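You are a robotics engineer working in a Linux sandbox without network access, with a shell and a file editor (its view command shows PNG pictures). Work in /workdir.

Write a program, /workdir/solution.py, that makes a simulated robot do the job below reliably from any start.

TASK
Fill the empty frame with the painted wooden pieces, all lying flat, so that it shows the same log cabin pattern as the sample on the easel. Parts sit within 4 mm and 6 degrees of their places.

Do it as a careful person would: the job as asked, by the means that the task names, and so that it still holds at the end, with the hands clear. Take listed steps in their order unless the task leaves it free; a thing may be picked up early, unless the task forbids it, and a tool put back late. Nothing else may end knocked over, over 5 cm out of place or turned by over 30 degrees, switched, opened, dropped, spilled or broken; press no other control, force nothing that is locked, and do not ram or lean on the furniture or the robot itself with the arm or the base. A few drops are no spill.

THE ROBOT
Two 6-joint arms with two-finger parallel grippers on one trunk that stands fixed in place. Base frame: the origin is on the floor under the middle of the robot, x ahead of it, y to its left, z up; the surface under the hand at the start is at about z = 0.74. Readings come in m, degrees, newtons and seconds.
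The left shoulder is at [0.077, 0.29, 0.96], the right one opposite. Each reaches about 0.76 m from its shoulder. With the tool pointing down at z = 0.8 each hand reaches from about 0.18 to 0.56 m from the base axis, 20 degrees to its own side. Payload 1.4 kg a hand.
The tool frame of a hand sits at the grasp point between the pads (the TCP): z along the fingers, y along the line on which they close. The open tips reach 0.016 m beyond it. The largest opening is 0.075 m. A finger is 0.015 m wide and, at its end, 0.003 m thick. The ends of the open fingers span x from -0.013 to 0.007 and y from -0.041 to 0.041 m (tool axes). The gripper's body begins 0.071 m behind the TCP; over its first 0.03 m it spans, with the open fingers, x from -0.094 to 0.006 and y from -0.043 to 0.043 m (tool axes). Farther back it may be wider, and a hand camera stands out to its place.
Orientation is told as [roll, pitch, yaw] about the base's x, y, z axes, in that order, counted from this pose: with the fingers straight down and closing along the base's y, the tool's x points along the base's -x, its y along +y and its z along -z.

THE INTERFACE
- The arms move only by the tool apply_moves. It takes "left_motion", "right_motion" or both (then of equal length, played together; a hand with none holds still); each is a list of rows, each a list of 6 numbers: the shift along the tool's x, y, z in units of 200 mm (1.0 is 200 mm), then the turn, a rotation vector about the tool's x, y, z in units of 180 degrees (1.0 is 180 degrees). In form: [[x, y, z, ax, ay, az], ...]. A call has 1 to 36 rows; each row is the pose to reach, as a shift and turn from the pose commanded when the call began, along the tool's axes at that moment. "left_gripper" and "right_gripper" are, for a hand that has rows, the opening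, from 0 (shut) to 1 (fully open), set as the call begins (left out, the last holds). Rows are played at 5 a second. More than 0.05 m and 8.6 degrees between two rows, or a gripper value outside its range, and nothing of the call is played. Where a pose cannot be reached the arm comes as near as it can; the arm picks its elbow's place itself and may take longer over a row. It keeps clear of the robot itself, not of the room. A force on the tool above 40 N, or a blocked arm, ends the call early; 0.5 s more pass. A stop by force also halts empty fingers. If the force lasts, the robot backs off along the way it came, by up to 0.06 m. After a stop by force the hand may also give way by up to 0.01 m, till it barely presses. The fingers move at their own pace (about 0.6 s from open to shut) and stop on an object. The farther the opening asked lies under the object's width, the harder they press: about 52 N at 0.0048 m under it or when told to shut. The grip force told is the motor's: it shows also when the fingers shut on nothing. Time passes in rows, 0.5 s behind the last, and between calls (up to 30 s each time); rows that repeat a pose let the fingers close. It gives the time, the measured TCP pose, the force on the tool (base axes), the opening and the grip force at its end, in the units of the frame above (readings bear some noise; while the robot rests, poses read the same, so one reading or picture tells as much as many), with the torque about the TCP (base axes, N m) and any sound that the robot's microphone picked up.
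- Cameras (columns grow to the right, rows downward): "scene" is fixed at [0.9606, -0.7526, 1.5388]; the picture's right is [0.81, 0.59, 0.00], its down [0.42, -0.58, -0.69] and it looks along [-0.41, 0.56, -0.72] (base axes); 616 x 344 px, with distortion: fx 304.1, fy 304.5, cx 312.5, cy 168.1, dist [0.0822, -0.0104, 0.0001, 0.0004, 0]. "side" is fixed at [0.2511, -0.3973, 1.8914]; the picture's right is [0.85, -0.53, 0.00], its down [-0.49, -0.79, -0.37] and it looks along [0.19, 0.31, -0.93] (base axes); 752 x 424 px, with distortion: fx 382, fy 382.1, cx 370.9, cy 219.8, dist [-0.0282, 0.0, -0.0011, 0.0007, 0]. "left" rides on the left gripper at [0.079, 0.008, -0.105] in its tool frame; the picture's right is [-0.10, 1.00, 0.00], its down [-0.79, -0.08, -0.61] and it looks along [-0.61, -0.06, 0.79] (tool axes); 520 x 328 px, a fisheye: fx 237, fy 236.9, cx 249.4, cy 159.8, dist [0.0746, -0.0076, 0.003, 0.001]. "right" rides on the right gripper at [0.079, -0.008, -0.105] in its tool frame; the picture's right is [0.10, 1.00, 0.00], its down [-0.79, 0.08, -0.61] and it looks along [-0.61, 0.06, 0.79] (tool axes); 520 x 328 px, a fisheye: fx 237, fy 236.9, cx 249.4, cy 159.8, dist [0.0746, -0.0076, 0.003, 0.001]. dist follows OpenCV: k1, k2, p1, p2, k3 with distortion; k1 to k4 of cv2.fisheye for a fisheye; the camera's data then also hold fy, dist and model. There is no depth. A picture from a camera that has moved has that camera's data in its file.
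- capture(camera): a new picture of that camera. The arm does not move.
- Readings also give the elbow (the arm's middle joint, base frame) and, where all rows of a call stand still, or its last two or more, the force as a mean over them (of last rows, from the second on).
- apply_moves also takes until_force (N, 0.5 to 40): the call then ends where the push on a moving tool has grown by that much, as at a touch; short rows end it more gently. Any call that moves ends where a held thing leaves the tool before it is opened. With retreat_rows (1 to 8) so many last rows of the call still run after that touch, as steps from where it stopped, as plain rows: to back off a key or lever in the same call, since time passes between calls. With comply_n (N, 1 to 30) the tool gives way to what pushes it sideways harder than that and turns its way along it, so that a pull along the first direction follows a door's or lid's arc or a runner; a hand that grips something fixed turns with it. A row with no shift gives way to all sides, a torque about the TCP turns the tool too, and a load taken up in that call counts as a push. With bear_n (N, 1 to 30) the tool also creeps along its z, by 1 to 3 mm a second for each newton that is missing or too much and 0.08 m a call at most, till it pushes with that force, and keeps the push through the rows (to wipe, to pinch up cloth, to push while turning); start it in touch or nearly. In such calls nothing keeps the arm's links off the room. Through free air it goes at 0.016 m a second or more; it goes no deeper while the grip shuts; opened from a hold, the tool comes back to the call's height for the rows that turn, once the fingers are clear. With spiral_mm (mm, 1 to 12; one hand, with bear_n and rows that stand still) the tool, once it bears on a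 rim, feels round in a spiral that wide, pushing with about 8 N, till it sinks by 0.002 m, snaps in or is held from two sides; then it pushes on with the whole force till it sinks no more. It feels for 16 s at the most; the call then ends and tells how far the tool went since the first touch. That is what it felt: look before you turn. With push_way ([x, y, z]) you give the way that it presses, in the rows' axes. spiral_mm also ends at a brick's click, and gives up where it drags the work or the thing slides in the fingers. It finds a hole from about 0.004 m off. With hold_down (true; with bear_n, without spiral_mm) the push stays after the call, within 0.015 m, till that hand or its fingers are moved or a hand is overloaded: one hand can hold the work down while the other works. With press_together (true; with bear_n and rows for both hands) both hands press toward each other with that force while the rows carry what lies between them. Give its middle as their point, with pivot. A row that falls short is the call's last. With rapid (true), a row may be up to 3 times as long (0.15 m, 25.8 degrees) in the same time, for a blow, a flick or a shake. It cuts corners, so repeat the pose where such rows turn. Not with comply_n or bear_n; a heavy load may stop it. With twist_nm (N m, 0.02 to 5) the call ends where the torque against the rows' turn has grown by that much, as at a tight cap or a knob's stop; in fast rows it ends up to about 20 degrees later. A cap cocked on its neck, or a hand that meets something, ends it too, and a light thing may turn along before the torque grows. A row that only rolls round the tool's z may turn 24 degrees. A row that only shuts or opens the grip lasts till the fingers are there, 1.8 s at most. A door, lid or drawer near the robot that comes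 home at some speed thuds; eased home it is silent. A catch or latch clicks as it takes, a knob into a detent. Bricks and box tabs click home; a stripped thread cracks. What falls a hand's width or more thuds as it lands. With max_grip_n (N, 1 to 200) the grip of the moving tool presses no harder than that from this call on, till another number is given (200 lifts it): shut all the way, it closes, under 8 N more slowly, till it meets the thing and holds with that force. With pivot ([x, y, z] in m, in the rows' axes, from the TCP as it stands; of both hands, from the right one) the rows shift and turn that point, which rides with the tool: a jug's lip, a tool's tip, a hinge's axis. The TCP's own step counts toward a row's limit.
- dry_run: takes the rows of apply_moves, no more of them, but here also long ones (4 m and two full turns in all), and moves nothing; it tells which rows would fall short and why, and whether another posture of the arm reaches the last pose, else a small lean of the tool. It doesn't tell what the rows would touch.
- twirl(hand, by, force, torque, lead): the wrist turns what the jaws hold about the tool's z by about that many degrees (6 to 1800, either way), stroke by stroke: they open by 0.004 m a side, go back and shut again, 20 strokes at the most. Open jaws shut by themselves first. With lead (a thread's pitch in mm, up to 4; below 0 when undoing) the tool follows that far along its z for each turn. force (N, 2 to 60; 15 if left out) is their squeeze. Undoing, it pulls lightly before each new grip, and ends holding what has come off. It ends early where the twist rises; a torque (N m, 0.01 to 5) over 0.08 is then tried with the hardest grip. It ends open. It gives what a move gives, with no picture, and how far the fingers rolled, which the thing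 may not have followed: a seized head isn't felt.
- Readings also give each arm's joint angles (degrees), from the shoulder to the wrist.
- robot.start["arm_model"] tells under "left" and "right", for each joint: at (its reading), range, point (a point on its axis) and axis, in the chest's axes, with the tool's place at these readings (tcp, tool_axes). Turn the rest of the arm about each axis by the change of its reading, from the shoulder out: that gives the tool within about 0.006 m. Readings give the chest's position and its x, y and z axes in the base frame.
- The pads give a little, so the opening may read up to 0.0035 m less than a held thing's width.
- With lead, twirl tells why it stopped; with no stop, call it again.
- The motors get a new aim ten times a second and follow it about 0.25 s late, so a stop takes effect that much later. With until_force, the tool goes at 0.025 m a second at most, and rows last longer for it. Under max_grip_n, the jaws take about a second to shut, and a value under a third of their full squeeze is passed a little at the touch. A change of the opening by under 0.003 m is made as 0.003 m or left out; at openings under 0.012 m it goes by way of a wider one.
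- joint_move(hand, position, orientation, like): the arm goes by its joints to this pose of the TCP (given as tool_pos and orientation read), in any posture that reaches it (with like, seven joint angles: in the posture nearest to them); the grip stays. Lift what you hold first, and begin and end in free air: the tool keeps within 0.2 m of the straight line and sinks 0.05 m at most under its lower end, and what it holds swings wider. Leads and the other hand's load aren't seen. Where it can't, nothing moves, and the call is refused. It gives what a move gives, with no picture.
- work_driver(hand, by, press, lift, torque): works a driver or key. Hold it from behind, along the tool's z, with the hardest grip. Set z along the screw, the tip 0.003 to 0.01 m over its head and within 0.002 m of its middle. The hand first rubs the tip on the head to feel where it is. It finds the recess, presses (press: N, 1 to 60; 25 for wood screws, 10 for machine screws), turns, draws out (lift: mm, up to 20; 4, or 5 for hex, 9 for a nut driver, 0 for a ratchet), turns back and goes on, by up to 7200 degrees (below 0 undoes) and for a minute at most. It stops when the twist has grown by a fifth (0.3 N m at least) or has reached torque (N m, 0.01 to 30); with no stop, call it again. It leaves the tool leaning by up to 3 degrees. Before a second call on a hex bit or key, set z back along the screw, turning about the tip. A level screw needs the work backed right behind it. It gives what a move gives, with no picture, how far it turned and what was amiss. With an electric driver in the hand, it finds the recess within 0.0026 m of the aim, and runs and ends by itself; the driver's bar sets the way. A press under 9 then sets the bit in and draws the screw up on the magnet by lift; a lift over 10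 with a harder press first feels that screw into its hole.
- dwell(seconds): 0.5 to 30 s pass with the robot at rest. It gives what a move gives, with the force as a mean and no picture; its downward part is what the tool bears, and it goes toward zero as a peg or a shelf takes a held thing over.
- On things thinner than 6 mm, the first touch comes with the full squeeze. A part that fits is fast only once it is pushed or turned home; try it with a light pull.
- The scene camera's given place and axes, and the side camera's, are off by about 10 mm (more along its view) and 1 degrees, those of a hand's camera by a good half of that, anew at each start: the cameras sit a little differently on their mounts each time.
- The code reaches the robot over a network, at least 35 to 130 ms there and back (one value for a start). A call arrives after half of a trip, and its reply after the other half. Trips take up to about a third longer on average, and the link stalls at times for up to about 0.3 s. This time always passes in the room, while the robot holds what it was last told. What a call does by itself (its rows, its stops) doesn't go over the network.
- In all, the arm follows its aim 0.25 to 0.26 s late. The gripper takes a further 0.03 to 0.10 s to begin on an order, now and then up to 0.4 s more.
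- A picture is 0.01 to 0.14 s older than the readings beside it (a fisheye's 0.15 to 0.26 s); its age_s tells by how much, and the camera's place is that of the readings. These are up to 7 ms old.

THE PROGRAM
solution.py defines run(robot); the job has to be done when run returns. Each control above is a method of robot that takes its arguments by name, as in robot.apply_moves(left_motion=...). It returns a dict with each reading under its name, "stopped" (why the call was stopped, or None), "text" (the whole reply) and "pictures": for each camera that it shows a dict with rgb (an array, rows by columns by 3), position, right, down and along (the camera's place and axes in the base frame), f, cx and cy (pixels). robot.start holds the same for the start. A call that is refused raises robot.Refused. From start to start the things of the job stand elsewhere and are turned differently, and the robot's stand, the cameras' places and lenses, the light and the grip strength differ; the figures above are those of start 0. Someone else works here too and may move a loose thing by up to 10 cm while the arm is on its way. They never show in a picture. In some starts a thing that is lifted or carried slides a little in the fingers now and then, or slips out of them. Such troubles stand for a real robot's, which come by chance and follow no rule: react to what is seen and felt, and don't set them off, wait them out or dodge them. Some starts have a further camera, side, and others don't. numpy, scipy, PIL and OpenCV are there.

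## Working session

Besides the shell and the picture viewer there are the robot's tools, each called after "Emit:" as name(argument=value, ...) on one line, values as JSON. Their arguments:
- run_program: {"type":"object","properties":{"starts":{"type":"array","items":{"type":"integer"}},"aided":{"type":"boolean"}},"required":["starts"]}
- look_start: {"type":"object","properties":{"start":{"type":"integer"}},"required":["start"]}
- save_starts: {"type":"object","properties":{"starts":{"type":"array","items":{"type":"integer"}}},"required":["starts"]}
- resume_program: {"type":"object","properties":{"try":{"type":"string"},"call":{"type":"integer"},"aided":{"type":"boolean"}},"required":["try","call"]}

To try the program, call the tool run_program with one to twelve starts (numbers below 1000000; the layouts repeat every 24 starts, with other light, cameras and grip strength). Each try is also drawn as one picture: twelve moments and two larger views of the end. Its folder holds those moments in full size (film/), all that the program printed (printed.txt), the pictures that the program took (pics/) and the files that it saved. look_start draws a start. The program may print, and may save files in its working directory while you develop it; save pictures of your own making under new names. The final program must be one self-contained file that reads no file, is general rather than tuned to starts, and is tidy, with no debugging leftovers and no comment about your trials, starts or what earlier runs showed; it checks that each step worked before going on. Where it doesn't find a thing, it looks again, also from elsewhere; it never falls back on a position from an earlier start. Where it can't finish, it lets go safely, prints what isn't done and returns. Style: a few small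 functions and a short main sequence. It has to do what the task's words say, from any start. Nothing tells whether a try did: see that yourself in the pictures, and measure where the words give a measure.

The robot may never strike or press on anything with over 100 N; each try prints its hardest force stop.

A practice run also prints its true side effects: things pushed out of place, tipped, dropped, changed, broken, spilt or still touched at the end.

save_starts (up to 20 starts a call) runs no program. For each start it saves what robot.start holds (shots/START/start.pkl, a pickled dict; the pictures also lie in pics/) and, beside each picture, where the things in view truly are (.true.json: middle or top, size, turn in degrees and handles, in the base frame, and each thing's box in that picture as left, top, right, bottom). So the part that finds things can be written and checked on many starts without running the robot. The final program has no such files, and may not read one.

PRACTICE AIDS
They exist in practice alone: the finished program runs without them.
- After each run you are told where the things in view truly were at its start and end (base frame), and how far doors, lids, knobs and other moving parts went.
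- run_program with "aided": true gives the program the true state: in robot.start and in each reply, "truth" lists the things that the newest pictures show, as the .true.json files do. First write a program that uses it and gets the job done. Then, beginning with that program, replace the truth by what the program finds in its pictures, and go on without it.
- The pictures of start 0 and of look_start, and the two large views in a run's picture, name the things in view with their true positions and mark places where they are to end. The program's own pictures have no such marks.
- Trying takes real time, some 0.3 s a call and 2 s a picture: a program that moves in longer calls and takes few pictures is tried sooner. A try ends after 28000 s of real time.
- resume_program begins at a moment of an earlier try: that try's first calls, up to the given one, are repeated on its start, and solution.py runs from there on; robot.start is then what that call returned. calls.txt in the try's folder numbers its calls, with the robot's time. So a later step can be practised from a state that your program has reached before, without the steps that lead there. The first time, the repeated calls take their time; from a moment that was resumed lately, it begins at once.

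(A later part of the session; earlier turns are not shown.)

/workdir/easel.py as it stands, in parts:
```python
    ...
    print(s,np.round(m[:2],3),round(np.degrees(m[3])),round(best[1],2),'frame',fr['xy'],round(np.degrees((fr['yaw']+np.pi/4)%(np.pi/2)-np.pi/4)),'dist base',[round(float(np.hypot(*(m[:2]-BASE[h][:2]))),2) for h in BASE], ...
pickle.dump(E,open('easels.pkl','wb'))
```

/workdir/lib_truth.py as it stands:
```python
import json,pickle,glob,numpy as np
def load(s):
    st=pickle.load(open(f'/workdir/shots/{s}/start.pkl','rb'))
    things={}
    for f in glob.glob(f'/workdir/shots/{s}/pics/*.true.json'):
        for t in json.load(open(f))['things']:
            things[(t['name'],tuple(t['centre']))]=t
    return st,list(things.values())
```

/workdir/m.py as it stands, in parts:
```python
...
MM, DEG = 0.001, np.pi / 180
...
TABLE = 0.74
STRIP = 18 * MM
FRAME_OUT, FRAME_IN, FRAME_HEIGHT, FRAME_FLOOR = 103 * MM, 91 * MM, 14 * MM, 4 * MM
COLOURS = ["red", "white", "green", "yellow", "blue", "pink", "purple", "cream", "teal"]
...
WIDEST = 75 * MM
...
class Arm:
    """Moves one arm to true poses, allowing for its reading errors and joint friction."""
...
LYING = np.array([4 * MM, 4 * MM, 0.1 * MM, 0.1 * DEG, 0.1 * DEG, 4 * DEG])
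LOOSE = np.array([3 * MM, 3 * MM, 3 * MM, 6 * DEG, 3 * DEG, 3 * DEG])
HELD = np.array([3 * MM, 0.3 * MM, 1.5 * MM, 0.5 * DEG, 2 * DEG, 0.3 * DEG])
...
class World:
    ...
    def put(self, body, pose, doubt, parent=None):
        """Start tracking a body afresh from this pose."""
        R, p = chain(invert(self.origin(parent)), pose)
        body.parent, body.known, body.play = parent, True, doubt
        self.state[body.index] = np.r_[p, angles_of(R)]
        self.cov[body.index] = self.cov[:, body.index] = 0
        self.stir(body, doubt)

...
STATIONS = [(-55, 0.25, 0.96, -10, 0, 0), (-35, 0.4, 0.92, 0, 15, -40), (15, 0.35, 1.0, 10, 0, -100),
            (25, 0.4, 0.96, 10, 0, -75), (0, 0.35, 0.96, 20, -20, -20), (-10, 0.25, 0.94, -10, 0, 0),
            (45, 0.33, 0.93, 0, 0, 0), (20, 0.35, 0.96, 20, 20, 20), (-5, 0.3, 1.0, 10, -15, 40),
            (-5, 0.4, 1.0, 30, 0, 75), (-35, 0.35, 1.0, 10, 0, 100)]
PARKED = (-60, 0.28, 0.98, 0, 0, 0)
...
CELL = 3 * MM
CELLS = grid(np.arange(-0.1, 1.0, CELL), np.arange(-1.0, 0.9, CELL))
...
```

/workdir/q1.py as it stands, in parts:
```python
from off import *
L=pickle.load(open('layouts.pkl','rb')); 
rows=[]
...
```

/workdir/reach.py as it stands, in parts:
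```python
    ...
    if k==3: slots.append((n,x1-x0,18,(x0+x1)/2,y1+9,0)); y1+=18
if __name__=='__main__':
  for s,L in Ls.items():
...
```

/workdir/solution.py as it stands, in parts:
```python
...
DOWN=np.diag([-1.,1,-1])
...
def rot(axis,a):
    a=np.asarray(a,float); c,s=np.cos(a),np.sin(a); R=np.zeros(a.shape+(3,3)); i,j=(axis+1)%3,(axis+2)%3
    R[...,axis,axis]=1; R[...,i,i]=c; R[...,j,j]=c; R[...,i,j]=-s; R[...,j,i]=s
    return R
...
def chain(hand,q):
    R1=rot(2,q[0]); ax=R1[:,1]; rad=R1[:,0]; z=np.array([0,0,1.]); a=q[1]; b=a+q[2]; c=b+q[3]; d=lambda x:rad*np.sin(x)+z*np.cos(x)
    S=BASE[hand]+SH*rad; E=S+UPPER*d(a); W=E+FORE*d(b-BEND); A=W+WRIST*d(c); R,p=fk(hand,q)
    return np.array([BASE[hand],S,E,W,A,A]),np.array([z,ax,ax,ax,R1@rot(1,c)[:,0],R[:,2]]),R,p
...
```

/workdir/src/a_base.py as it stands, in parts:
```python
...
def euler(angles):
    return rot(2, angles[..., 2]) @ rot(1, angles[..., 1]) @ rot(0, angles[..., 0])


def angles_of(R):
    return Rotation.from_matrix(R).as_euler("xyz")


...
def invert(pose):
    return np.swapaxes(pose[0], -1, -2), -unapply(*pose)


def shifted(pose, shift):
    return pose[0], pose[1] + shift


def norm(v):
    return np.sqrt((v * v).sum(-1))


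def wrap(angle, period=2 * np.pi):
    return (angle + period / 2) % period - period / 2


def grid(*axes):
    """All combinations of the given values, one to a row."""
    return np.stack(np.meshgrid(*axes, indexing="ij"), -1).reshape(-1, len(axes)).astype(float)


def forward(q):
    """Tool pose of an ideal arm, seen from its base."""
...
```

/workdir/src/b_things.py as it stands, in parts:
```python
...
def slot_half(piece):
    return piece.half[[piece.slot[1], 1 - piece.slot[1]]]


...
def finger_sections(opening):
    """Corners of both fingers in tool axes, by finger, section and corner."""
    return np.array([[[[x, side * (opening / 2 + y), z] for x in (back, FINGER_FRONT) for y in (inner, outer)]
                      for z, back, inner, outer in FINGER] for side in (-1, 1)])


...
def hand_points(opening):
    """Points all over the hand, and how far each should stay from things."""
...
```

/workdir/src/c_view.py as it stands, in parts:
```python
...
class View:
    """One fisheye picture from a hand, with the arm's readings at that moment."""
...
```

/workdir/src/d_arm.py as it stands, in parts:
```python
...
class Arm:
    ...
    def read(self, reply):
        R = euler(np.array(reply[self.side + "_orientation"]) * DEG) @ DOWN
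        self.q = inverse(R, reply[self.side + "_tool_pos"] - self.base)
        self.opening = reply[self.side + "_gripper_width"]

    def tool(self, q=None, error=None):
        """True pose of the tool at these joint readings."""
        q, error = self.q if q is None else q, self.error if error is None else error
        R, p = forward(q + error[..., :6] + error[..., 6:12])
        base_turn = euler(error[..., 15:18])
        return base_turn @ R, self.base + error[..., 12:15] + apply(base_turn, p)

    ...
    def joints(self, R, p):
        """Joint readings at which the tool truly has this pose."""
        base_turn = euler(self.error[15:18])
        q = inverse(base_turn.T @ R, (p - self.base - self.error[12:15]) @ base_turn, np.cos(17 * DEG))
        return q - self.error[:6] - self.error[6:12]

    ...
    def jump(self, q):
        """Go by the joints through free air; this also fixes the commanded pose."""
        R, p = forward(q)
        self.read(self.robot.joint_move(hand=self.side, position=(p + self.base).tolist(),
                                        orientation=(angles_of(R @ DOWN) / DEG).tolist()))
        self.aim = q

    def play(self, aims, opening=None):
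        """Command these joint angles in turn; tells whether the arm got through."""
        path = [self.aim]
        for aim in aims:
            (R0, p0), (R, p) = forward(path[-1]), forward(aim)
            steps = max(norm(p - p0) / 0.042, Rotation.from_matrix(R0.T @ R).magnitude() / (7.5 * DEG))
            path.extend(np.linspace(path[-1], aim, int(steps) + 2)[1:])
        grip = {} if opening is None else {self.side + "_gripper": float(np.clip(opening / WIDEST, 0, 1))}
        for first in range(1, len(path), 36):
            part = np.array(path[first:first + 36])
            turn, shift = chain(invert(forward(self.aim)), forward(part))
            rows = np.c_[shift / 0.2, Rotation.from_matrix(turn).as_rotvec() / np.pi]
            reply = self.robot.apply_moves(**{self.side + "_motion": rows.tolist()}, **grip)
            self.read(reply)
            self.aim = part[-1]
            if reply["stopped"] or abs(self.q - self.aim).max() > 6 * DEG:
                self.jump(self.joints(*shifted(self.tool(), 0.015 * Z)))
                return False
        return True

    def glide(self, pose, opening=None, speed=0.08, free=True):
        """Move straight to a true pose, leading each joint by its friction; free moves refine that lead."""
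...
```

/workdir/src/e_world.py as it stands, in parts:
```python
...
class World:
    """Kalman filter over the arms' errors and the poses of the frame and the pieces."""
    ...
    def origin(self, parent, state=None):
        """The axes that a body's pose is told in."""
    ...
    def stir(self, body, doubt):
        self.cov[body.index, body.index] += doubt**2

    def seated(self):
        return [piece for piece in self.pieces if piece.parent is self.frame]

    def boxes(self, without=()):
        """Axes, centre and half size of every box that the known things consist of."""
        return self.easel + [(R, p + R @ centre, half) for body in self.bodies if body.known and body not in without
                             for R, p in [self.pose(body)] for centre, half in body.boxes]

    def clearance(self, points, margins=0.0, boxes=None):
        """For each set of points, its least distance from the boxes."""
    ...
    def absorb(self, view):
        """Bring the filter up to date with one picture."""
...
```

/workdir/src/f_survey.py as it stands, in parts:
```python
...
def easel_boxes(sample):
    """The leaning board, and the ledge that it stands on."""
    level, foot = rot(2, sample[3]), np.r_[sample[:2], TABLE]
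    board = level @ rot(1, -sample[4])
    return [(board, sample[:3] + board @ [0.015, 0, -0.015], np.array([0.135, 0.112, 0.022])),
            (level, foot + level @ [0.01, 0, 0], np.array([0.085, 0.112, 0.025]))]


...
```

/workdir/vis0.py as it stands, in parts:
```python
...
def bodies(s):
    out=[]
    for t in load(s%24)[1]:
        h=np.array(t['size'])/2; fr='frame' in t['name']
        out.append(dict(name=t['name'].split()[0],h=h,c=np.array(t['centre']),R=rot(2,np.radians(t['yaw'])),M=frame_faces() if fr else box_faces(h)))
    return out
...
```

```bash
cd /workdir; cat > src/g_plan.py <<'E'
# ---------------------------------------------------------------- planning

ORDER = [16, 13, 12, 9, 8, 5, 4, 1, 0, 2, 3, 6, 7, 10, 11, 14, 15]
SLACK = FRAME_IN - 5 * STRIP
FLOOR = FRAME_FLOOR - FRAME_HEIGHT / 2
DEPTH = 8 * MM
SHORTS = np.arange(0, 140, 10) * MM


def pick_of(poses, index):
    return poses[0][index], poses[1][index]


def room(world, poses, opening, without=(), held=None):
    """How far the hand, and what it holds, stays from the table and the things at each pose."""
    points, margins = hand_points(opening)
    if held is not None:
        R, p = chain((DOWN, np.zeros(3)), world.local(held))
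        points = np.r_[points, p + grid(np.linspace(-1, 1, 13), [-1, 1], [-1]) * held.half @ R.T]
        margins = np.r_[margins, np.zeros(26)]
    spots = poses[1][..., None, :] + points @ np.swapaxes(poses[0], -1, -2)
    above = (spots[..., 2] - margins).min(-1) - TABLE
    return np.minimum(world.clearance(spots, margins, world.boxes([*without, held])), above)


def strain(arm, poses):
    """Cost of working at these poses: it grows near the joints' limits and is infinite beyond."""
    leeway = np.minimum(arm.leeway(*poses), arm.leeway(*shifted(poses, 0.015 * Z)))
    return np.where(leeway > 0, np.maximum(1 - leeway / (20 * DEG), 0) ** 2, np.inf)


def lowest(R, opening):
    """Height of the fingertips' lowest corner over the TCP."""
    return (R[..., 2, :] @ finger_sections(opening)[:, 0].reshape(-1, 3).T).min(-1)


def grasps(piece, rolls=(0,)):
    """Ways to pinch a piece: the tool's poses in its axes, the openings and the costs."""
    length, width = piece.half[:2]
    along, tilt, roll = grid(np.arange(9 * MM - length, length - 8 * MM, 9 * MM),
                             np.array([-20, -10, 0, 10, 20, 30]) * DEG, np.array(rolls) * DEG).T
    R, opening = rot(0, roll) @ rot(1, -tilt) @ DOWN, (2 * width + 10 * MM) / np.cos(roll)
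    tips = np.where(roll == 0, STRIP / 2 - DEPTH, 2.5 * MM - STRIP / 2)
    p = np.c_[along - 0.012 * R[:, 0, 2], -0.016 * R[:, 1, 2], tips - lowest(R, opening[0]) * (roll == 0)]
    for n in np.flatnonzero(roll):
        p[n, 2] -= lowest(R[n], opening[n])
    cost = abs(along) / 0.12 + (tilt / (40 * DEG)) ** 2 + 0.5 * (along + length > 0.074) + abs(roll) / (5 * DEG)
    return (R, p), opening, np.where(opening * abs(np.sin(roll)) < 17 * MM, cost, np.inf)


def slot_pose(piece):
    """A piece's place in the frame's axes, packed tight into the far left corner."""
    return rot(2, piece.slot[1] * np.pi / 2), np.r_[piece.slot[0] + SLACK, FLOOR + STRIP / 2]


def placings(world, arm, piece, grips):
    """For each grip the cost of the best way to lay the piece, its flip and how far short of its place."""
    R, p = slot_pose(piece)
    shorts = SHORTS[(SHORTS == 0) | (p[0] - slot_half(piece)[0] - SHORTS > 0.02 - FRAME_IN)]
    flip, short = grid(range(len(piece.flips)), shorts).T
    spots = R @ piece.flips[flip.astype(int)], p + 0.014 * Z - short[:, None] * X
    poses = chain(world.pose(world.frame), spots, (grips[0][:, None], grips[1][:, None]))
    cost = strain(arm, poses) + 3 * (short > 0) + short / 0.03
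    cost[np.isfinite(cost) & (world.clearance(
        poses[1][..., None, :] + hand_points(0.05)[0][88:] @ np.swapaxes(poses[0], -1, -2), boxes=world.easel) < 6 * MM)] = np.inf
    best = cost.argmin(1)
    return cost.min(1), piece.flips[flip[best].astype(int)], short[best]


def laying_costs(world, piece):
    """For each arm and grasp the cost of laying the piece; infinite where it is much worse than need be."""
    grips, _, cost = grasps(piece)
    costs = np.array([cost + placings(world, arm, piece, grips)[0] for arm in world.arms])
    return np.where(costs < costs.min() + 1.8, costs, np.inf)


def plan_pick(world, piece):
    """The best arm, grip and opening: straight for the frame if possible, else for a first move."""
    pose, onward = world.pose(piece), laying_costs(world, piece)
    for rolls in ((0,), (-30, -22, -15, 15, 22, 30)):
        grips, opening, cost = grasps(piece, rolls)
        options = []
        for arm, laying in zip(world.arms, onward):
            for flip in piece.flips:
                turned = chain((flip, np.zeros(3)), grips)
                total = strain(arm, chain(pose, turned)) + (np.minimum(laying, cost + 10) if len(rolls) == 1 else cost)
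                options += [(total[n], arm, pick_of(turned, n), opening[n]) for n in np.flatnonzero(np.isfinite(total))]
        best = np.inf, None
        for total, arm, grip, width in sorted(options, key=lambda option: option[0]):
            if total >= best[0]:
                break
            gap = room(world, chain(pose, grip), width, [piece])
            if gap > 1 * MM:
                best = min(best, (total + max(0.006 - gap, 0) / 0.003 * (len(rolls) == 1), (arm, grip, width)), key=lambda b: b[0])
        if best[1]:
            return best[1]
    return None


def plan_rest(world, arm, piece, grip):
    """A free spot to put the piece down on, from where it can be taken to the frame."""
    x, y, yaw = grid(np.arange(0.24, 0.62, 0.03), np.arange(-0.6, 0.61, 0.03), np.arange(0, 360, 30) * DEG).T
    spots = rot(2, yaw), np.c_[x, y, np.full(len(x), TABLE + STRIP / 2)]
    cost = strain(arm, chain(spots, grip)) + norm(spots[1][:, :2] - [0.36, 0])
    cost[world.table[tuple(((spots[1][:, :2] - CELLS[0]) / CELL).astype(int).T)] < piece.half[0] + 0.03] = np.inf
    spots, cost = pick_of(spots, np.isfinite(cost)), cost[np.isfinite(cost)]
    axis = spots[1][:, None] + np.linspace(-1, 1, 9)[:, None] * piece.half[0] * spots[0][:, None, :, 0]
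    gap = world.clearance(axis, piece.half[1], world.boxes([piece]))
    cost += np.where(gap > 0.012, np.maximum(0.035 - gap, 0) / 0.01, np.inf)
    spots, cost = pick_of(spots, np.isfinite(cost)), cost[np.isfinite(cost)]
    grips, onward = grasps(piece)[0], np.full(len(cost), 20.0)
    for other, laying in zip(world.arms, laying_costs(world, piece)):
        for n in np.argsort(laying)[:8]:
            for flip in piece.flips:
                onward = np.minimum(onward, laying[n] + strain(other, chain(spots, (flip, np.zeros(3)), pick_of(grips, n))))
    for n in np.argsort(cost + onward)[:50]:
        if room(world, shifted(chain(pick_of(spots, n), grip), 8 * MM * Z), 0.045, [piece]) > 4 * MM:
            return pick_of(spots, n)
    return None


def plan_push(world, piece, spot, way, distance):
    """An arm and a pose of its shut fingers just short of a spot on the piece's side."""
    points, bottom = hand_points(0.0)[0][:88], world.pose(piece)[1][2] - STRIP / 2
    lean, turn, height = grid(np.array([0, 12, 24, 34, 45, 55]) * DEG, np.arange(0, 360, 45) * DEG, np.array([5, 9, 13.5]) * MM).T
    options = []
    for arm in world.arms:
        outward = (spot - arm.base) * [1, 1, 0]
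        tip = Rotation.from_rotvec(np.outer(lean, np.cross(outward / norm(outward), Z))).as_matrix()
        R = tip @ rot(2, np.arctan2(way[1], way[0]) + turn) @ DOWN
        fingers = points @ R.transpose(0, 2, 1)
        rise = height - lowest(R, 0.0)
        ahead = np.where(fingers[..., 2] + rise[:, None] < STRIP + 1 * MM, fingers @ way, -1)
        front = ahead > ahead.max(1, keepdims=True) - 1 * MM
        p = spot - (fingers * front[..., None]).sum(1) / front.sum(1, keepdims=True)
        p[:, 2] = bottom + rise
        start, end = (R, p - 5 * MM * way), (R, p + distance * way)
        cost = strain(arm, start) + strain(arm, end) + lean / (40 * DEG) + height / 0.02 + 0.6 * abs(np.sin(2 * turn))
        for n in np.flatnonzero(np.isfinite(cost)):
            gap = min(room(world, pick_of(start, n), 0.0), room(world, pick_of(end, n), 0.0, [piece]))
            if gap > 1.5 * MM:
                options.append((cost[n] + max(0.004 - gap, 0) / 0.002, arm, (R[n], p[n])))
    return min(options, key=lambda option: option[0])[1:] if options else None


E
cat > src/h_act.py <<'E'
# ---------------------------------------------------------------- acting

def held_by(world, arm):
    return next((piece for piece in world.pieces if piece.parent is arm), None)


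def look(world, arm):
    time.sleep(0.3)
    view = View(world.robot.capture(camera=arm.side)["pictures"][arm.side], arm)
    if held_by(world, arm):
        world.stir(held_by(world, arm), 0.3 * HELD)
    world.absorb(view)
    return view


def travel(world, arm, goal, opening=None):
    """Swing through free air to these joint angles, the other arm standing aside."""
    for other in world.arms:
        if other is not arm and abs(other.q - other.station(*PARKED)).max() > 8 * DEG:
            travel(world, other, other.station(*PARKED))
    options = []
    for rise, pull in ((0, 0), (0.04, 0.03), (0.08, 0.1), (0.14, 0.18)):
        stops = [arm.q, goal]
        for q in (arm.q, goal):
            R, p = arm.tool(q)
            outward = (p - arm.base) * [1, 1, 0]
            stops.insert(-1, arm.joints(R, p + rise * Z - min(pull, norm(outward) - 0.25) * outward / norm(outward)))
        stops = np.array(stops if rise else [arm.q, goal])
        path = np.concatenate([np.linspace(first, second, 14) for first, second in zip(stops, stops[1:])])
        gaps = room(world, arm.tool(path), WIDEST, held=held_by(world, arm))
        options.append((min(gaps.min() - min(gaps[0], gaps[-1], 0.02), -3 * MM), -rise, stops))
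    stops = max(options, key=lambda option: option[:2])[2]
    return arm.play([*stops[1:], goal], opening)


def hover(world, arm, pose, height, opening=None):
    return travel(world, arm, arm.joints(*shifted(pose, height * Z)), opening)


def rise(arm, height, opening=None):
    return arm.glide(shifted(arm.tool(), height * Z), opening, free=False)


def holds(arm, piece):
    return abs(arm.opening - 2 * piece.half[1]) < 8 * MM


def pick(world, piece, arm, grip, opening):
    """Pinch the piece and lift it; tells whether it is in the hand."""
    planned = world.pose(piece)[1]
    hover(world, arm, chain(world.pose(piece), grip), 0.055, WIDEST)
    for height in (0.016, 0.0):
        world.stir(piece, 0.5 * piece.play)
        look(world, arm)
        if not piece.seen or norm(world.pose(piece)[1] - planned) > 0.012:
            piece.known = piece.seen
            rise(arm, 0.04 * (height == 0))
            return False
        arm.glide(shifted(chain(world.pose(piece), grip), height * Z), opening)
    arm.grip(0.0)
    R, p = chain(invert(world.origin(arm)), world.pose(piece))
    angles = angles_of(R)
    square = np.array([0, angles[1], np.round(angles[2] / (np.pi / 2)) * np.pi / 2])
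    if holds(arm, piece):
        world.put(piece, chain(world.origin(arm), (euler(square), p * [1, 0, 1])), HELD, arm)
        rise(arm, 0.05)
        look(world, arm)
    return carrying(world, arm, piece)


def carrying(world, arm, piece):
    """Whether the piece is still in the fingers; if not, the hand comes clear and it counts as lost."""
    if piece.parent is arm and holds(arm, piece):
        return True
    piece.parent, piece.known = None, False
    rise(arm, 0.04, WIDEST)
    return False


def grip_on(world, arm, piece):
    """The tool's pose in the axes of the piece that it holds."""
    return chain(invert(world.local(piece)), (DOWN, np.zeros(3)))


def let_go(world, arm, piece, landing, parent):
    arm.grip(2 * piece.half[1] + 9 * MM)
    world.put(piece, landing, LOOSE if parent else LYING, parent)
    rise(arm, 0.018)
    rise(arm, 0.03, WIDEST)
    look(world, arm)
    piece.known = piece.seen


def rest(world, arm, piece):
    """Put the piece down on the table for another grasp."""
    spot = plan_rest(world, arm, piece, grip_on(world, arm, piece))
    hover(world, arm, chain(spot, grip_on(world, arm, piece)), 0.05)
    look(world, arm)
    if carrying(world, arm, piece):
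        pose = chain(spot, grip_on(world, arm, piece))
        arm.glide(shifted(pose, max(1.5 * MM, TABLE + 2 * MM - pose[1][2] - lowest(pose[0], 0.03)) * Z))
        let_go(world, arm, piece, spot, None)


def jostle(world):
    world.stir(world.frame, 0.5 * LYING * [1, 1, 0, 0, 0, 0.5])
    for piece in world.seated():
        world.stir(piece, 0.12 * LYING)


def seat(world, arm, piece, flip, short):
    """Lower the piece beside its neighbours, slide it against them and let it drop the last bit."""
    turn, place = slot_pose(piece)
    turn, place, first = turn @ flip, place - short * X, not world.seated()
    walled_in = (place - np.r_[slot_half(piece), 0])[:2].min() < 0.01 - FRAME_IN and not first

    def tool_for(gap, lift, pitch=0.0):
        grip = grip_on(world, arm, piece)
        flat = chain((turn, place), grip)
        least = FLOOR + (FRAME_HEIGHT - FRAME_FLOOR if first else STRIP) + 1 * MM - flat[1][2] - lowest(flat[0], STRIP)
        shift = [-gap * (short == 0), -gap, max(least, lift)]
        return chain(world.pose(world.frame), (rot(1, pitch) @ turn, place + shift), grip)

    slide, pitch = (9.5 * MM, 4 * DEG) if first else (13.5 * MM if walled_in else 0.0, 0.0)
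    hover(world, arm, tool_for(5 * MM, 0.055, pitch), 0.0)
    for lift in (0.024, slide):
        look(world, arm)
        if not carrying(world, arm, piece):
            return
        arm.glide(tool_for(5 * MM, lift, pitch))
    arm.glide(tool_for(-1.5 * MM, slide, pitch), speed=0.012, free=False)
    if slide:
        arm.glide(tool_for(-1.5 * MM, 3 * MM), speed=0.012, free=False)
    jostle(world)
    let_go(world, arm, piece, chain(world.pose(world.frame), (turn, place)), world.frame)


def fetch(world, piece):
    """Take the piece to its place, or to a spot from where that can be done."""
    plan = plan_pick(world, piece)
    if plan and pick(world, piece, *plan):
        arm, grip = plan[0], grip_on(world, plan[0], piece)
        cost, flip, short = (column[0] for column in placings(world, arm, piece, (grip[0][None], grip[1][None])))
        depth = STRIP / 2 - grip[1][2] - lowest(grip[0], STRIP)
        if cost < laying_costs(world, piece).min() + 2.2 and 3 * MM < depth < 12 * MM and abs(grip[0][2, 1]) < 0.1:
            seat(world, arm, piece, flip, short)
        else:
            rest(world, arm, piece)
    return plan is not None


def gaps_of(world, piece):
    """How far each end of a seated piece is from its place, in the frame's axes."""
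    (R, p), (turn, place) = world.local(piece), slot_pose(piece)
    R = max((R @ flip for flip in piece.flips), key=lambda R: R[:, 0] @ turn[:, 0])
    return place - p + np.outer([-1, 1], (turn - R)[:, 0]) * piece.half[0], R


def nudge(world, piece):
    """Push a piece in the frame toward its place with the shut fingers."""
    gaps, R = gaps_of(world, piece)
    along, across = piece.slot[1], 1 - piece.slot[1]
    sideways = gaps[:, across]
    if sideways.max() > min(gaps[:, along].mean(), 3 * MM):
        share = np.clip(np.diff(sideways)[0] / (abs(sideways).sum() * 0.5 + 2 * MM), -1, 1) * 0.6
        axis, gap = across, np.interp(share, [-1, 1], sideways)
        offset = share * piece.half[0] * R[:, 0] - piece.half[1] * R[:, 1] * np.sign(R[across, 1])
    else:
        axis, gap, offset = along, gaps[:, along].mean(), -piece.half[0] * R[:, 0]
    distance, frame = min(gap + 2 * MM, 0.04), world.pose(world.frame)
    way, local = frame[0][:, axis], world.local(piece)[1] + offset
    plan = plan_push(world, piece, frame[1] + frame[0] @ local, way, distance)
    if plan is None:
        return False
    arm, pose = plan[0], chain(invert(frame), plan[1])
    hover(world, arm, shifted(plan[1], -5 * MM * way), 0.045, 0.0)
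    for height in (0.022, 0.0):
        look(world, arm)
        arm.glide(shifted(chain(world.pose(world.frame), pose), height * Z - 5 * MM * way))
    arm.glide(shifted(chain(world.pose(world.frame), pose), distance * way), speed=0.02, free=False)
    arm.glide(shifted(arm.tool(), 0.02 * Z - 8 * MM * way), free=False)
    rise(arm, 0.03, WIDEST)
    jostle(world)
    R, p = world.pose(piece)
    world.put(piece, (R, p + min(distance, gap) * way), LOOSE, world.frame)
    look(world, arm)
    return True


def survey(world):
    """Look over the table with both hands."""
    views = []
    for arm in world.arms:
        arm.jump(arm.station(*PARKED))
    for arm in world.arms:
        for station in STATIONS:
            arm.jump(arm.station(*station))
            time.sleep(0.3)
            views.append(View(world.robot.capture(camera=arm.side)["pictures"][arm.side], arm))
        arm.jump(arm.station(*PARKED))
    make_map(world, views)


def lay(world, piece):
    for _ in range(10):
        if not piece.known:
            return False
        if piece.parent is not world.frame:
            if not fetch(world, piece):
                return False
        elif abs(gaps_of(world, piece)[0]).max() < 1.5 * MM:
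            return True
        elif not nudge(world, piece):
            return False
    return False


def run(robot):
    world = World(robot)
    survey(world)
    for number in ORDER:
        if not lay(world, world.pieces[number]):
            print("Not done: the", world.pieces[number])
            break
E
cat > dev_tail.py <<'E'


# ---- development hooks
import pickle, os, traceback
np.set_printoptions(precision=1, suppress=True, linewidth=200)
os.makedirs("dbg", exist_ok=True)
_N = {"look": 0, "calls": 0}
_LOG = open("log.txt", "w", buffering=1)
def say(*a): print(f"[c{_N['calls']} l{_N['look']}]", *a, file=_LOG)
def _snap(w):
    name = lambda p: None if p is None else "frame" if p is w.frame else p.side
    return dict(state=w.state.copy(), cov=w.cov.astype(np.float32), b=[(name(b.parent), b.known, getattr(b, "play", None)) for b in w.bodies],
                arms=[(a.q.copy(), a.q_seen.copy(), a.opening, a.balance, a.friction.copy(), a.sag.copy(), a.aim) for a in w.arms])
_absorb = World.absorb
def _absorb2(w, view):
    if not getattr(w, "live", False): return _absorb(w, view)
    _N["look"] += 1; before = _snap(w); t = time.process_time(); r = _absorb(w, view)
    pickle.dump(dict(before=before, after=_snap(w), side=view.arm.side, q=view.q, opening=view.opening, png=cv2.imencode(".png", view.rgb)[1], lens=(view.focal, view.centre, view.lens),
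                     seen=[b.seen for b in w.bodies], fit=[b.fit for b in w.bodies]), open(f"dbg/{_N['look']:03d}.pkl", "wb"))
    h = held_by(w, view.arm); f = w.state[w.frame.index]
    say("  look", view.arm.side[0], "%.2fs" % (time.process_time() - t), "frame", w.frame.seen * 1, "%.2f" % w.frame.fit, f[:2] / MM, "%.1f" % (f[5] / DEG),
        *(("held", h.seen * 1, "%.2f" % h.fit, w.state[h.index[:3]] / MM, w.state[h.index[3:]] / DEG) if h else ()))
    return r
World.absorb = _absorb2
_make_map = make_map
def make_map(w, views):
    _make_map(w, views); w.live = True
    pickle.dump(dict(sample=w.sample, table=w.table.astype(np.float16), mounts=[a.given_mount for a in w.arms], snap=_snap(w),
                     views=[(v.arm.side, v.q, v.opening, cv2.imencode(".png", v.rgb)[1], (v.focal, v.centre, v.lens)) for v in views]), open("dbg/map.pkl", "wb"))
    say("map: missing", [str(p) for p in w.bodies[1:] if not p.known])
_glide = Arm.glide
def _glide2(a, pose, *k, **kw):
    p0 = a.tool()[1]; r = _glide(a, pose, *k, **kw); R, p = a.tool()
    say("    glide", (pose[1] - p0) / MM, "miss", (p - pose[1]) / MM, Rotation.from_matrix(R @ pose[0].T).as_rotvec() / DEG, "dq", np.round((a.q - a.joints(*pose)) / DEG, 2).tolist(), "" if r else "STOPPED")
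    return r
Arm.glide = _glide2
def _trace(name):
    f = globals()[name]
    def g(w, *a, **k):
        ps = [x for x in a if isinstance(x, Body)]; ar = [x.side for x in a if isinstance(x, Arm)]
        say(name, *ar, *map(str, ps), *(["tilt %.0f roll %.0f along %.0f" % (np.arcsin(a[2][0][0, 2]) / DEG, np.arcsin(a[2][0][1, 2]) / DEG, a[2][1][0] / MM)] if name == "pick" else ["short %.0f" % (a[3] / MM)] if name == "seat" else []))
        r = f(w, *a, **k)
        say(" ->", name, r, *(("gaps", (gaps_of(w, ps[0])[0] / MM).ravel(), "roll %.1f fit %.2f" % (w.state[ps[0].index[3]] / DEG, ps[0].fit)) if ps and ps[0].parent is w.frame else ()))
        return r
    globals()[name] = g
for _n in TRACE if "TRACE" in globals() else ("pick", "rest", "seat", "nudge", "lay", "drag", "find"):
    if _n in globals(): _trace(_n)
class _Counted:
    def __init__(s, r): s._r = r
    def __getattr__(s, n):
        f = getattr(s._r, n)
        if n in ("start", "Refused"): return f
        def g(**k):
            _N["calls"] += 1; r = f(**k); _N["t"] = r.get("time_s", _N.get("t"))
            if r.get("stopped"): say("STOP", r["stopped"])
            if n == "apply_moves" and any(x.endswith("gripper") and k[x] == 0 for x in k): say("    shut", [r[h + "_gripper_width"] for h in ("left", "right")])
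            return r
        return g
_run = run
def run(robot):
    try: _run(_Counted(robot))
    except Exception: say(traceback.format_exc()); print(traceback.format_exc()[-600:])
    say("end t", _N.get("t"), "cpu %.0f" % time.process_time())
E
cat > build.sh <<'E'
#!/bin/bash
cd /workdir; cat src/[a-y]_*.py > solution.py; [ "$1" = final ] || cat dev_tail.py $1 >> solution.py; python -c "import ast;ast.parse(open('solution.py').read())"
E
chmod +x build.sh
cat > t6.py <<'E'
from off import *
L=pickle.load(open('layouts.pkl','rb')); E=pickle.load(open('easels.pkl','rb'))
print(E[0] if not isinstance(E,dict) else E[0])
S=pickle.load(open('S.pkl','rb'))
for s in (0,2,6):
    w=S[s][0]
    for a,n in zip(w.arms,(0,24)): a.error=w.state[n:n+24]
    for n in ORDER:
        p=w.pieces[n]
        if not p.known: print('unknown',p); continue
        t=time.time(); pl=plan_pick(w,p); t=time.time()-t; lc=laying_costs(w,p).min(1)
        if pl is None: print(s,p,'NONE'); continue
        arm,g,o=pl; c,f,sh=placings(w,arm,p,(g[0][None],g[1][None]))
        out=''
        if not c[0]<lc.min()+2.2: t2=time.time(); r=plan_rest(w,arm,p,g); out=(r[1].round(2) if r else None,'%.2fs'%(time.time()-t2))
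        print(s,p,arm.side,'tilt %.0f roll %.0f al %.0f'%(np.arcsin(g[0][0,2])/DEG,np.arcsin(g[0][1,2])/DEG,g[1][0]/MM),'lay',lc,'c %.1f short %.0f'%(c[0],sh[0]/MM),'%.2fs'%t,out)
        w.put(p,chain(w.pose(w.frame),slot_pose(p)),LYING,w.frame)
E
python t6.py | head -36
```

```text
[ 0.85 -0.09  0.85 -0.13  1.02]
0 teal piece of 180 mm right tilt 30 roll 0 al -87 lay [0.15 0.65] c 0.0 short 0 0.01s 
0 cream piece of 144 mm left tilt 30 roll -13 al -51 lay [0.07  inf] c inf short 0 0.09s (array([ 0.3 , -0.12,  0.75]), '0.07s')
0 purple piece of 144 mm right tilt -30 roll 0 al 51 lay [0.04 0.73] c 0.0 short 0 0.01s 
0 pink piece of 108 mm right tilt -30 roll -19 al 51 lay [0.06  inf] c 5.6 short 50 0.04s (array([0.36, 0.09, 0.75]), '0.06s')
0 blue piece of 108 mm right tilt 0 roll 0 al 0 lay [0.  0.9] c 0.0 short 0 0.01s 
0 yellow piece of 72 mm left tilt 0 roll 0 al 0 lay [ 0. inf] c inf short 0 0.02s (array([ 0.3 , -0.06,  0.75]), '0.05s')
0 green piece of 72 mm left tilt 0 roll 0 al 0 lay [ 0. inf] c inf short 0 0.01s (array([ 0.3 , -0.06,  0.75]), '0.04s')
0 white piece of 36 mm right tilt -20 roll 0 al 4 lay [ 0. inf] c 0.0 short 0 0.01s 
0 red piece of 36 mm right tilt 0 roll 0 al 0 lay [ 0. inf] c 0.0 short 0 0.01s 
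0 white piece of 54 mm right tilt -30 roll 0 al 6 lay [ 0. inf] c 0.0 short 0 0.01s 
0 green piece of 54 mm right tilt 0 roll 0 al 0 lay [ 0. inf] c 0.0 short 0 0.01s 
0 yellow piece of 90 mm right tilt 0 roll 0 al 0 lay [ 0. inf] c 0.0 short 0 0.01s 
0 blue piece of 90 mm left tilt 10 roll -15 al -2 lay [0.   1.02] c inf short 0 0.02s (array([0.36, 0.  , 0.75]), '0.04s')
0 pink piece of 126 mm right tilt -20 roll 0 al 22 lay [ 0. inf] c 0.0 short 0 0.01s 
0 purple piece of 126 mm left tilt -30 roll 0 al 33 lay [0.  0.8] c 0.0 short 0 0.01s 
unknown cream piece of 162 mm
0 teal piece of 162 mm right tilt 30 roll -13 al -78 lay [0.07 0.64] c 0.1 short 0 0.03s 
2 teal piece of 180 mm left tilt 10 roll 0 al -20 lay [1.31 0.21] c 0.0 short 0 0.01s 
2 cream piece of 144 mm left tilt -20 roll 0 al 4 lay [6.84 5.04] c 4.8 short 40 0.13s 
2 purple piece of 144 mm right tilt 20 roll -0 al -67 lay [1.11 0.07] c inf short 0 0.01s (array([0.3 , 0.18, 0.75]), '0.03s')
2 pink piece of 108 mm left tilt 20 roll -0 al -4 lay [ inf 4.37] c 4.1 short 20 0.08s 
2 blue piece of 108 mm left tilt -10 roll 0 al 11 lay [0.95 0.14] c 0.0 short 0 0.02s 
2 yellow piece of 72 mm left tilt 30 roll 0 al -33 lay [ inf 0.69] c 1.0 short 0 0.04s 
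2 green piece of 72 mm left tilt -20 roll 0 al 22 lay [0.8  0.22] c 0.0 short 0 0.02s 
2 white piece of 36 mm left tilt -30 roll 0 al 15 lay [ inf 0.71] c 0.2 short 0 0.02s 
2 red piece of 36 mm NONE
2 white piece of 54 mm left tilt -20 roll 0 al 22 lay [0.56 0.4 ] c 0.0 short 0 0.02s 
2 green piece of 54 mm left tilt 0 roll -15 al 0 lay [0.57 0.24] c inf short 0 0.02s (array([0.36, 0.  , 0.75]), '0.06s')
2 yellow piece of 90 mm left tilt -30 roll 0 al 42 lay [0.48 0.52] c 0.0 short 0 0.02s 
2 blue piece of 90 mm left tilt 10 roll 0 al -2 lay [0.39 0.06] c 0.0 short 0 0.01s 
2 pink piece of 126 mm right tilt -20 roll 0 al 13 lay [0.4  0.57] c 0.1 short 0 0.01s 
2 purple piece of 126 mm left tilt 0 roll 0 al 0 lay [0.25 0.06] c 0.2 short 0 0.01s 
2 cream piece of 162 mm right tilt -20 roll 0 al 13 lay [0.32 0.72] c 0.0 short 0 0.01s 
2 teal piece of 162 mm right tilt -10 roll 0 al 11 lay [0.15 0.07] c 0.0 short 0 0.01s 
6 teal piece of 180 mm left tilt -20 roll 0 al 31 lay [0.71 0.48] c 0.0 short 0 0.01s 
```

```bash
cd /workdir; ./build.sh
```

```text
(no output)
```

Emit:
run_program(starts=[0,3])

```text
start 0: the program ran to its end; ended at 44 s after 49 calls; force stops 0; side effects: none; picture: runs/014_start0/film.png
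truly, at the start (base frame, m): empty frame middle [0.483, -0.151, 0.747], turned 179.0 degrees; red wooden square middle [0.427, 0.007, 0.749], turned -127.0 degrees; white wooden strip middle [0.558, -0.508, 0.749], turned -44.0 degrees; white wooden strip middle [0.505, 0.035, 0.749], turned -19.0 degrees; green wooden strip middle [0.294, 0.014, 0.749], turned 48.0 degrees; green wooden strip middle [0.46, 0.349, 0.749], turned -97.0 degrees; yellow wooden strip middle [0.327, 0.178, 0.749], turned -20.0 degrees; yellow wooden strip middle [0.526, -0.399, 0.749], turned -106.0 degrees; blue wooden strip middle [0.605, 0.385, 0.749], turned 80.0 degrees; blue wooden strip middle [0.424, -0.347, 0.749], turned 69.0 degrees; pink wooden strip middle [0.691, -0.086, 0.749], turned -43.0 degrees; pink wooden strip middle [0.547, -0.611, 0.749], turned 128.0 degrees; purple wooden strip middle [0.548, 0.163, 0.749], turned 116.0 degrees; purple wooden strip middle [0.692, -0.181, 0.749], turned -9.0 degrees; cream wooden strip middle [0.69, 0.155, 0.749], turned -153.0 degrees; cream wooden strip middle [0.57, -0.3, 0.749], turned -6.0 degrees
truly, at the end (base frame, m): empty frame middle [0.483, -0.151, 0.747], turned 179.0 degrees; red wooden square middle [0.427, 0.007, 0.749], turned -127.0 degrees; white wooden strip middle [0.558, -0.508, 0.749], turned -44.0 degrees; white wooden strip middle [0.505, 0.035, 0.749], turned -19.0 degrees; green wooden strip middle [0.294, 0.014, 0.749], turned 48.0 degrees; green wooden strip middle [0.46, 0.349, 0.749], turned -97.0 degrees; yellow wooden strip middle [0.327, 0.178, 0.749], turned -20.0 degrees; yellow wooden strip middle [0.526, -0.399, 0.749], turned -106.0 degrees; blue wooden strip middle [0.605, 0.385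, 0.749], turned 80.0 degrees; blue wooden strip middle [0.424, -0.347, 0.749], turned 69.0 degrees; pink wooden strip middle [0.691, -0.086, 0.749], turned -43.0 degrees; pink wooden strip middle [0.547, -0.611, 0.749], turned 128.0 degrees; purple wooden strip middle [0.548, 0.163, 0.749], turned 116.0 degrees; purple wooden strip middle [0.692, -0.181, 0.749], turned -9.0 degrees; cream wooden strip middle [0.69, 0.155, 0.749], turned -153.0 degrees; cream wooden strip middle [0.57, -0.3, 0.749], turned -6.0 degrees
[*stops[1:], goal], opening)
           ~~~~~~~~^^^^^^^^^^^^^^^^^^^^^^^^^^^^^
  File "solution.py", line 413, in play
    reply = self.robot.apply_moves(**{self.side + "_motion": rows.tolist()}, **grip)
  File "solution.py", line 1245, in g
    _N["calls"] += 1; r = f(**k); _N["t"] = r.get("time_s", _N.get("t"))
                          ~^^^^^
           ~~~~~~~~~~~~^^
Refused: row 11 steps farther than a row can; nothing moved

start 3: the program ran to its end; ended at 45 s after 49 calls; force stops 0; side effects: none; picture: runs/014_start3/film.png
truly, at the start (base frame, m): empty frame middle [0.381, -0.044, 0.747], turned -92.0 degrees; red wooden square middle [0.671, 0.177, 0.749], turned 91.0 degrees; white wooden strip middle [0.446, -0.353, 0.749], turned -56.0 degrees; white wooden strip middle [0.557, -0.144, 0.749], turned 26.0 degrees; green wooden strip middle [0.395, 0.431, 0.749], turned -94.0 degrees; green wooden strip middle [0.488, 0.407, 0.749], turned -27.0 degrees; yellow wooden strip middle [0.376, 0.138, 0.749], turned 57.0 degrees; yellow wooden strip middle [0.693, -0.266, 0.749], turned 30.0 degrees; blue wooden strip middle [0.528, 0.321, 0.749], turned 37.0 degrees; blue wooden strip middle [0.456, -0.262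, 0.749], turned -177.0 degrees; pink wooden strip middle [0.687, -0.178, 0.749], turned 178.0 degrees; pink wooden strip middle [0.461, -0.521, 0.749], turned 22.0 degrees; purple wooden strip middle [0.511, 0.213, 0.749], turned -15.0 degrees; purple wooden strip middle [0.328, -0.27, 0.749], turned -60.0 degrees; cream wooden strip middle [0.319, 0.253, 0.749], turned 144.0 degrees; cream wooden strip middle [0.475, -0.2, 0.749], turned -8.0 degrees
truly, at the end (base frame, m): empty frame middle [0.381, -0.044, 0.747], turned -92.0 degrees; red wooden square middle [0.671, 0.177, 0.749], turned 91.0 degrees; white wooden strip middle [0.446, -0.353, 0.749], turned -56.0 degrees; white wooden strip middle [0.557, -0.144, 0.749], turned 26.0 degrees; green wooden strip middle [0.395, 0.431, 0.749], turned -94.0 degrees; green wooden strip middle [0.488, 0.407, 0.749], turned -27.0 degrees; yellow wooden strip middle [0.376, 0.138, 0.749], turned 57.0 degrees; yellow wooden strip middle [0.693, -0.266, 0.749], turned 30.0 degrees; blue wooden strip middle [0.528, 0.321, 0.749], turned 37.0 degrees; blue wooden strip middle [0.456, -0.262, 0.749], turned -177.0 degrees; pink wooden strip middle [0.687, -0.178, 0.749], turned 178.0 degrees; pink wooden strip middle [0.461, -0.521, 0.749], turned 22.0 degrees; purple wooden strip middle [0.511, 0.213, 0.749], turned -15.0 degrees; purple wooden strip middle [0.328, -0.27, 0.749], turned -60.0 degrees; cream wooden strip middle [0.319, 0.253, 0.749], turned 144.0 degrees; cream wooden strip middle [0.475, -0.2, 0.749], turned -8.0 degrees
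[*stops[1:], goal], opening)
           ~~~~~~~~^^^^^^^^^^^^^^^^^^^^^^^^^^^^^
  File "solution.py", line 413, in play
    reply = self.robot.apply_moves(**{self.side + "_motion": rows.tolist()}, **grip)
  File "solution.py", line 1245, in g
    _N["calls"] += 1; r = f(**k); _N["t"] = r.get("time_s", _N.get("t"))
                          ~^^^^^
           ~~~~~~~~~~~~^^
Refused: row 12 steps farther than a row can; nothing moved
```

```bash
cd /workdir; python - <<'E'
def sub(f,a,b,n=1):
    s=open(f).read(); assert s.count(a)>=1,(f,a); open(f,'w').write(s.replace(a,b,n))
sub('src/d_arm.py','''            (R0, p0), (R, p) = forward(path[-1]), forward(aim)
            steps = max(norm(p - p0) / 0.042, Rotation.from_matrix(R0.T @ R).magnitude() / (7.5 * DEG))
''','''            R, p = forward(np.linspace(path[-1], aim, 11))
            turns = Rotation.from_matrix(R[:-1].transpose(0, 2, 1) @ R[1:]).magnitude()
            steps = 10 * max(norm(np.diff(p, axis=0)).max() / 0.046, turns.max() / (7.8 * DEG))
''')
E
cat > mock.py <<'E'
"""kinematic mock: ideal arm, perfect knowledge"""
from off import *
import types
L=pickle.load(open('layouts.pkl','rb')); EA=pickle.load(open('easels.pkl','rb'))
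class Mock:
    class Refused(Exception): pass
    def __init__(s):
        s.start=load(0)[0]; s.pose={}; s.w={'left':.075,'right':.075}; s.t=0; s.worst=0; s.calls=0
    def rep(s):
        r={'stopped':None}
        for h,(R,p) in s.pose.items(): r[h+'_orientation']=angles_of(R@DOWN)/DEG; r[h+'_tool_pos']=p; r[h+'_gripper_width']=s.w[h]
        return r
    def joint_move(s,hand,position,orientation): s.pose[hand]=euler(np.array(orientation)*DEG)@DOWN,np.array(position); s.t+=1.3; return s.rep()
    def apply_moves(s,**k):
        h='left' if 'left_motion' in k else 'right'; rows=np.array(k[h+'_motion']); assert len(rows)<=36
        a=np.r_[np.zeros((1,6)),rows]; Rr=Rotation.from_rotvec(a[:,3:]*np.pi)
        assert norm(np.diff(a[:,:3],axis=0)).max()*.2<.05 and (Rr[:-1].inv()*Rr[1:]).magnitude().max()<8.6*DEG
        s.pose[h]=chain(s.pose[h],(Rr[-1].as_matrix(),rows[-1,:3]*.2)); s.t+=.2*len(rows)+.6; s.calls+=1
        if h+'_gripper' in k: s.w[h]=k[h+'_gripper']*.075 or s.shut
        return s.rep()
def setup(s):
    rb=Mock(); w=World(rb); e=EA[s]; w.sample=np.array(e); w.easel=easel_boxes(w.sample)
    w.table=np.full((len(np.arange(-0.1,1.0,CELL)),len(np.arange(-1.0,.9,CELL))),.3)
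    for t in L[s]:
        if t['name']=='empty':
            yaw=e[3]+wrap(t['yaw']-e[3],np.pi/2); w.put(w.frame,(rot(2,yaw),np.r_[t['xy'],TABLE+.007]),LYING)
        else:
            b=min((p for p in w.pieces if COLOURS[p.colour]==t['name'] and not p.known),key=lambda p:abs(2*p.half[0]-t['L']))
            w.put(b,(rot(2,t['yaw']),np.r_[t['xy'],TABLE+.009]),LYING)
    for a in w.arms: a.friction*=0; a.sag*=0; a.jump(a.station(*PARKED))
    return rb,w
def fake_look(w,arm):
    w.robot.t+=2.3
    for b in w.bodies: b.seen=True; b.fit=1
m.look=fake_look
ev=[]
def tr(name):
    f=getattr(m,name)
    def g(w,*a,**k):
        p=[x for x in a if isinstance(x,Body)][0]; w.robot.shut=2*p.half[1]-.002
        if name=='pick' and abs(a[2][0][1,2])>.05: ev.append('~')
        r=f(w,*a,**k); ev.append({'pick':'','rest':'R','seat':'S','nudge':'n','drag':'d'}[name]+('!' if r is False else '')+(str(round(a[3]/MM)) if name=='seat' and a[3] else '')); return r
    setattr(m,name,g)
for n in ('pick','rest','seat','nudge','drag'):
    if hasattr(m,n): tr(n)
_play=Arm.play
def play(a,aims,opening=None):
    if len(aims)<=4 and abs(aims[-1]-a.aim).max()>.2:
        st=np.array([a.aim,*aims]); path=np.concatenate([np.linspace(x,y,14) for x,y in zip(st,st[1:])])
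        g=room(W[0],a.tool(path),WIDEST,held=held_by(W[0],a)).min()
        if g<.004: ev.append('<%.0f>'%(g/MM))
    return _play(a,aims,opening)
Arm.play=play; W=[0]
if __name__=='__main__':
  for s in map(int,sys.argv[1:]) if sys.argv[1:] else range(24):
    rb,w=setup(s); W[0]=w; out=[]; t=time.process_time()
    for n in ORDER:
        p=w.pieces[n]; ev.clear(); ok=m.lay(w,p); e=''.join(ev)
        if e!='S': out.append(f"{COLOURS[p.colour][:3]}{2*p.half[0]/MM:.0f}:{e}"+('' if ok else ' FAIL'))
        if not ok: w.put(p,chain(w.pose(w.frame),slot_pose(p)),LYING,w.frame)
    print(s,'t%.0f cpu%.0f'%(rb.t,time.process_time()-t),' '.join(out))
E
python mock.py
```

```text
0 t746 cpu2 cre144:~RS pin108:~S yel72:RS tea162:~S
1 t1203 cpu7 tea180:~RS cre144:RS100nnn pin108:S80nn yel72:S70nn whi36:S50nn red36:~R~R~R~R~R~R~R~R~R~R FAIL gre54:RS pur126:RS tea162:~S
2 t747 cpu3 cre144:S40n pur144:~RS pin108:S20n yel72:RS red36: FAIL gre54:~RS
3 t700 cpu2 red36:~RS tea162:~S
4 t790 cpu3 cre144:RS gre72:RS red36:~RS whi54:RS
5 t632 cpu2 pin108:~S gre72: FAIL red36:~S whi54:~S cre162:~S
6 t831 cpu3 cre144: FAIL pur144: FAIL pin108:~S40n yel72:RS20n red36:RS whi54:RS gre54:RS yel90:~RS
7 t808 cpu3 cre144:S40n pur144:RS pin108:RS20n blu108:RS whi36:~RS blu90: FAIL
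8 t797 cpu4 cre144:S80nn pur144:RS pin108:S80nn blu108: FAIL yel72:S40n whi36:S60nn pur126:~S
9 t879 cpu5 tea180:~S cre144:S80nn pin108:~RS50nn blu108: FAIL yel72:~S90nnn whi36:~S70nn
10 t667 cpu2 pin108:~<-16><-15>S
11 t805 cpu4 cre144:S80nn pin108:RS50nn yel72:S40n whi36:S30n red36: FAIL whi54:~RS cre162:~S
12 t737 cpu3 cre144:S40n pin108:S20n blu108:~S gre72:~S yel90:~RS
13 t718 cpu3 cre144:S30n whi54:RS pur126:~S cre162:~S
14 t1159 cpu6 cre144:RS70nn pur144:~RS pin108:S50nn yel72:RS30n whi36:S10n red36:R~R~R~R~R~R~R~R~R~R FAIL gre54:RS yel90:~S
15 t544 cpu2 cre144:~S gre72: FAIL red36:~S whi54:~S gre54:~S blu90: FAIL
16 t843 cpu5 cre144:S70nn pin108:~S70nn yel72:S30n gre72:~RS whi36:~S60nn pur126:~S
17 t820 cpu3 cre144:S30n pin108:RS whi36:RS whi54:RS pin126:~RS tea162:~S
18 t730 cpu2 blu108:~RS yel72:RS whi36:~RS red36: FAIL whi54:~S
19 t711 cpu3 cre144:~S60nn gre72:~S
20 t1104 cpu6 cre144:S130nnnn pin108:S100nnn yel72:RS80nn gre72:RS whi36:~S80nn red36:RS whi54:RS gre54:RS blu90:RS
21 t693 cpu2 cre144:RS blu108:~S red36:~S tea162:~S
22 t807 cpu3 cre144:RS yel72:RS gre54:RS blu90:~S pin126:~RS
23 t668 cpu3 cre144:RS yel72:RS red36: FAIL whi54: FAIL gre54:RS tea162:~S
```

```bash
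cd /workdir; ./build.sh
```

```text
(no output)
```

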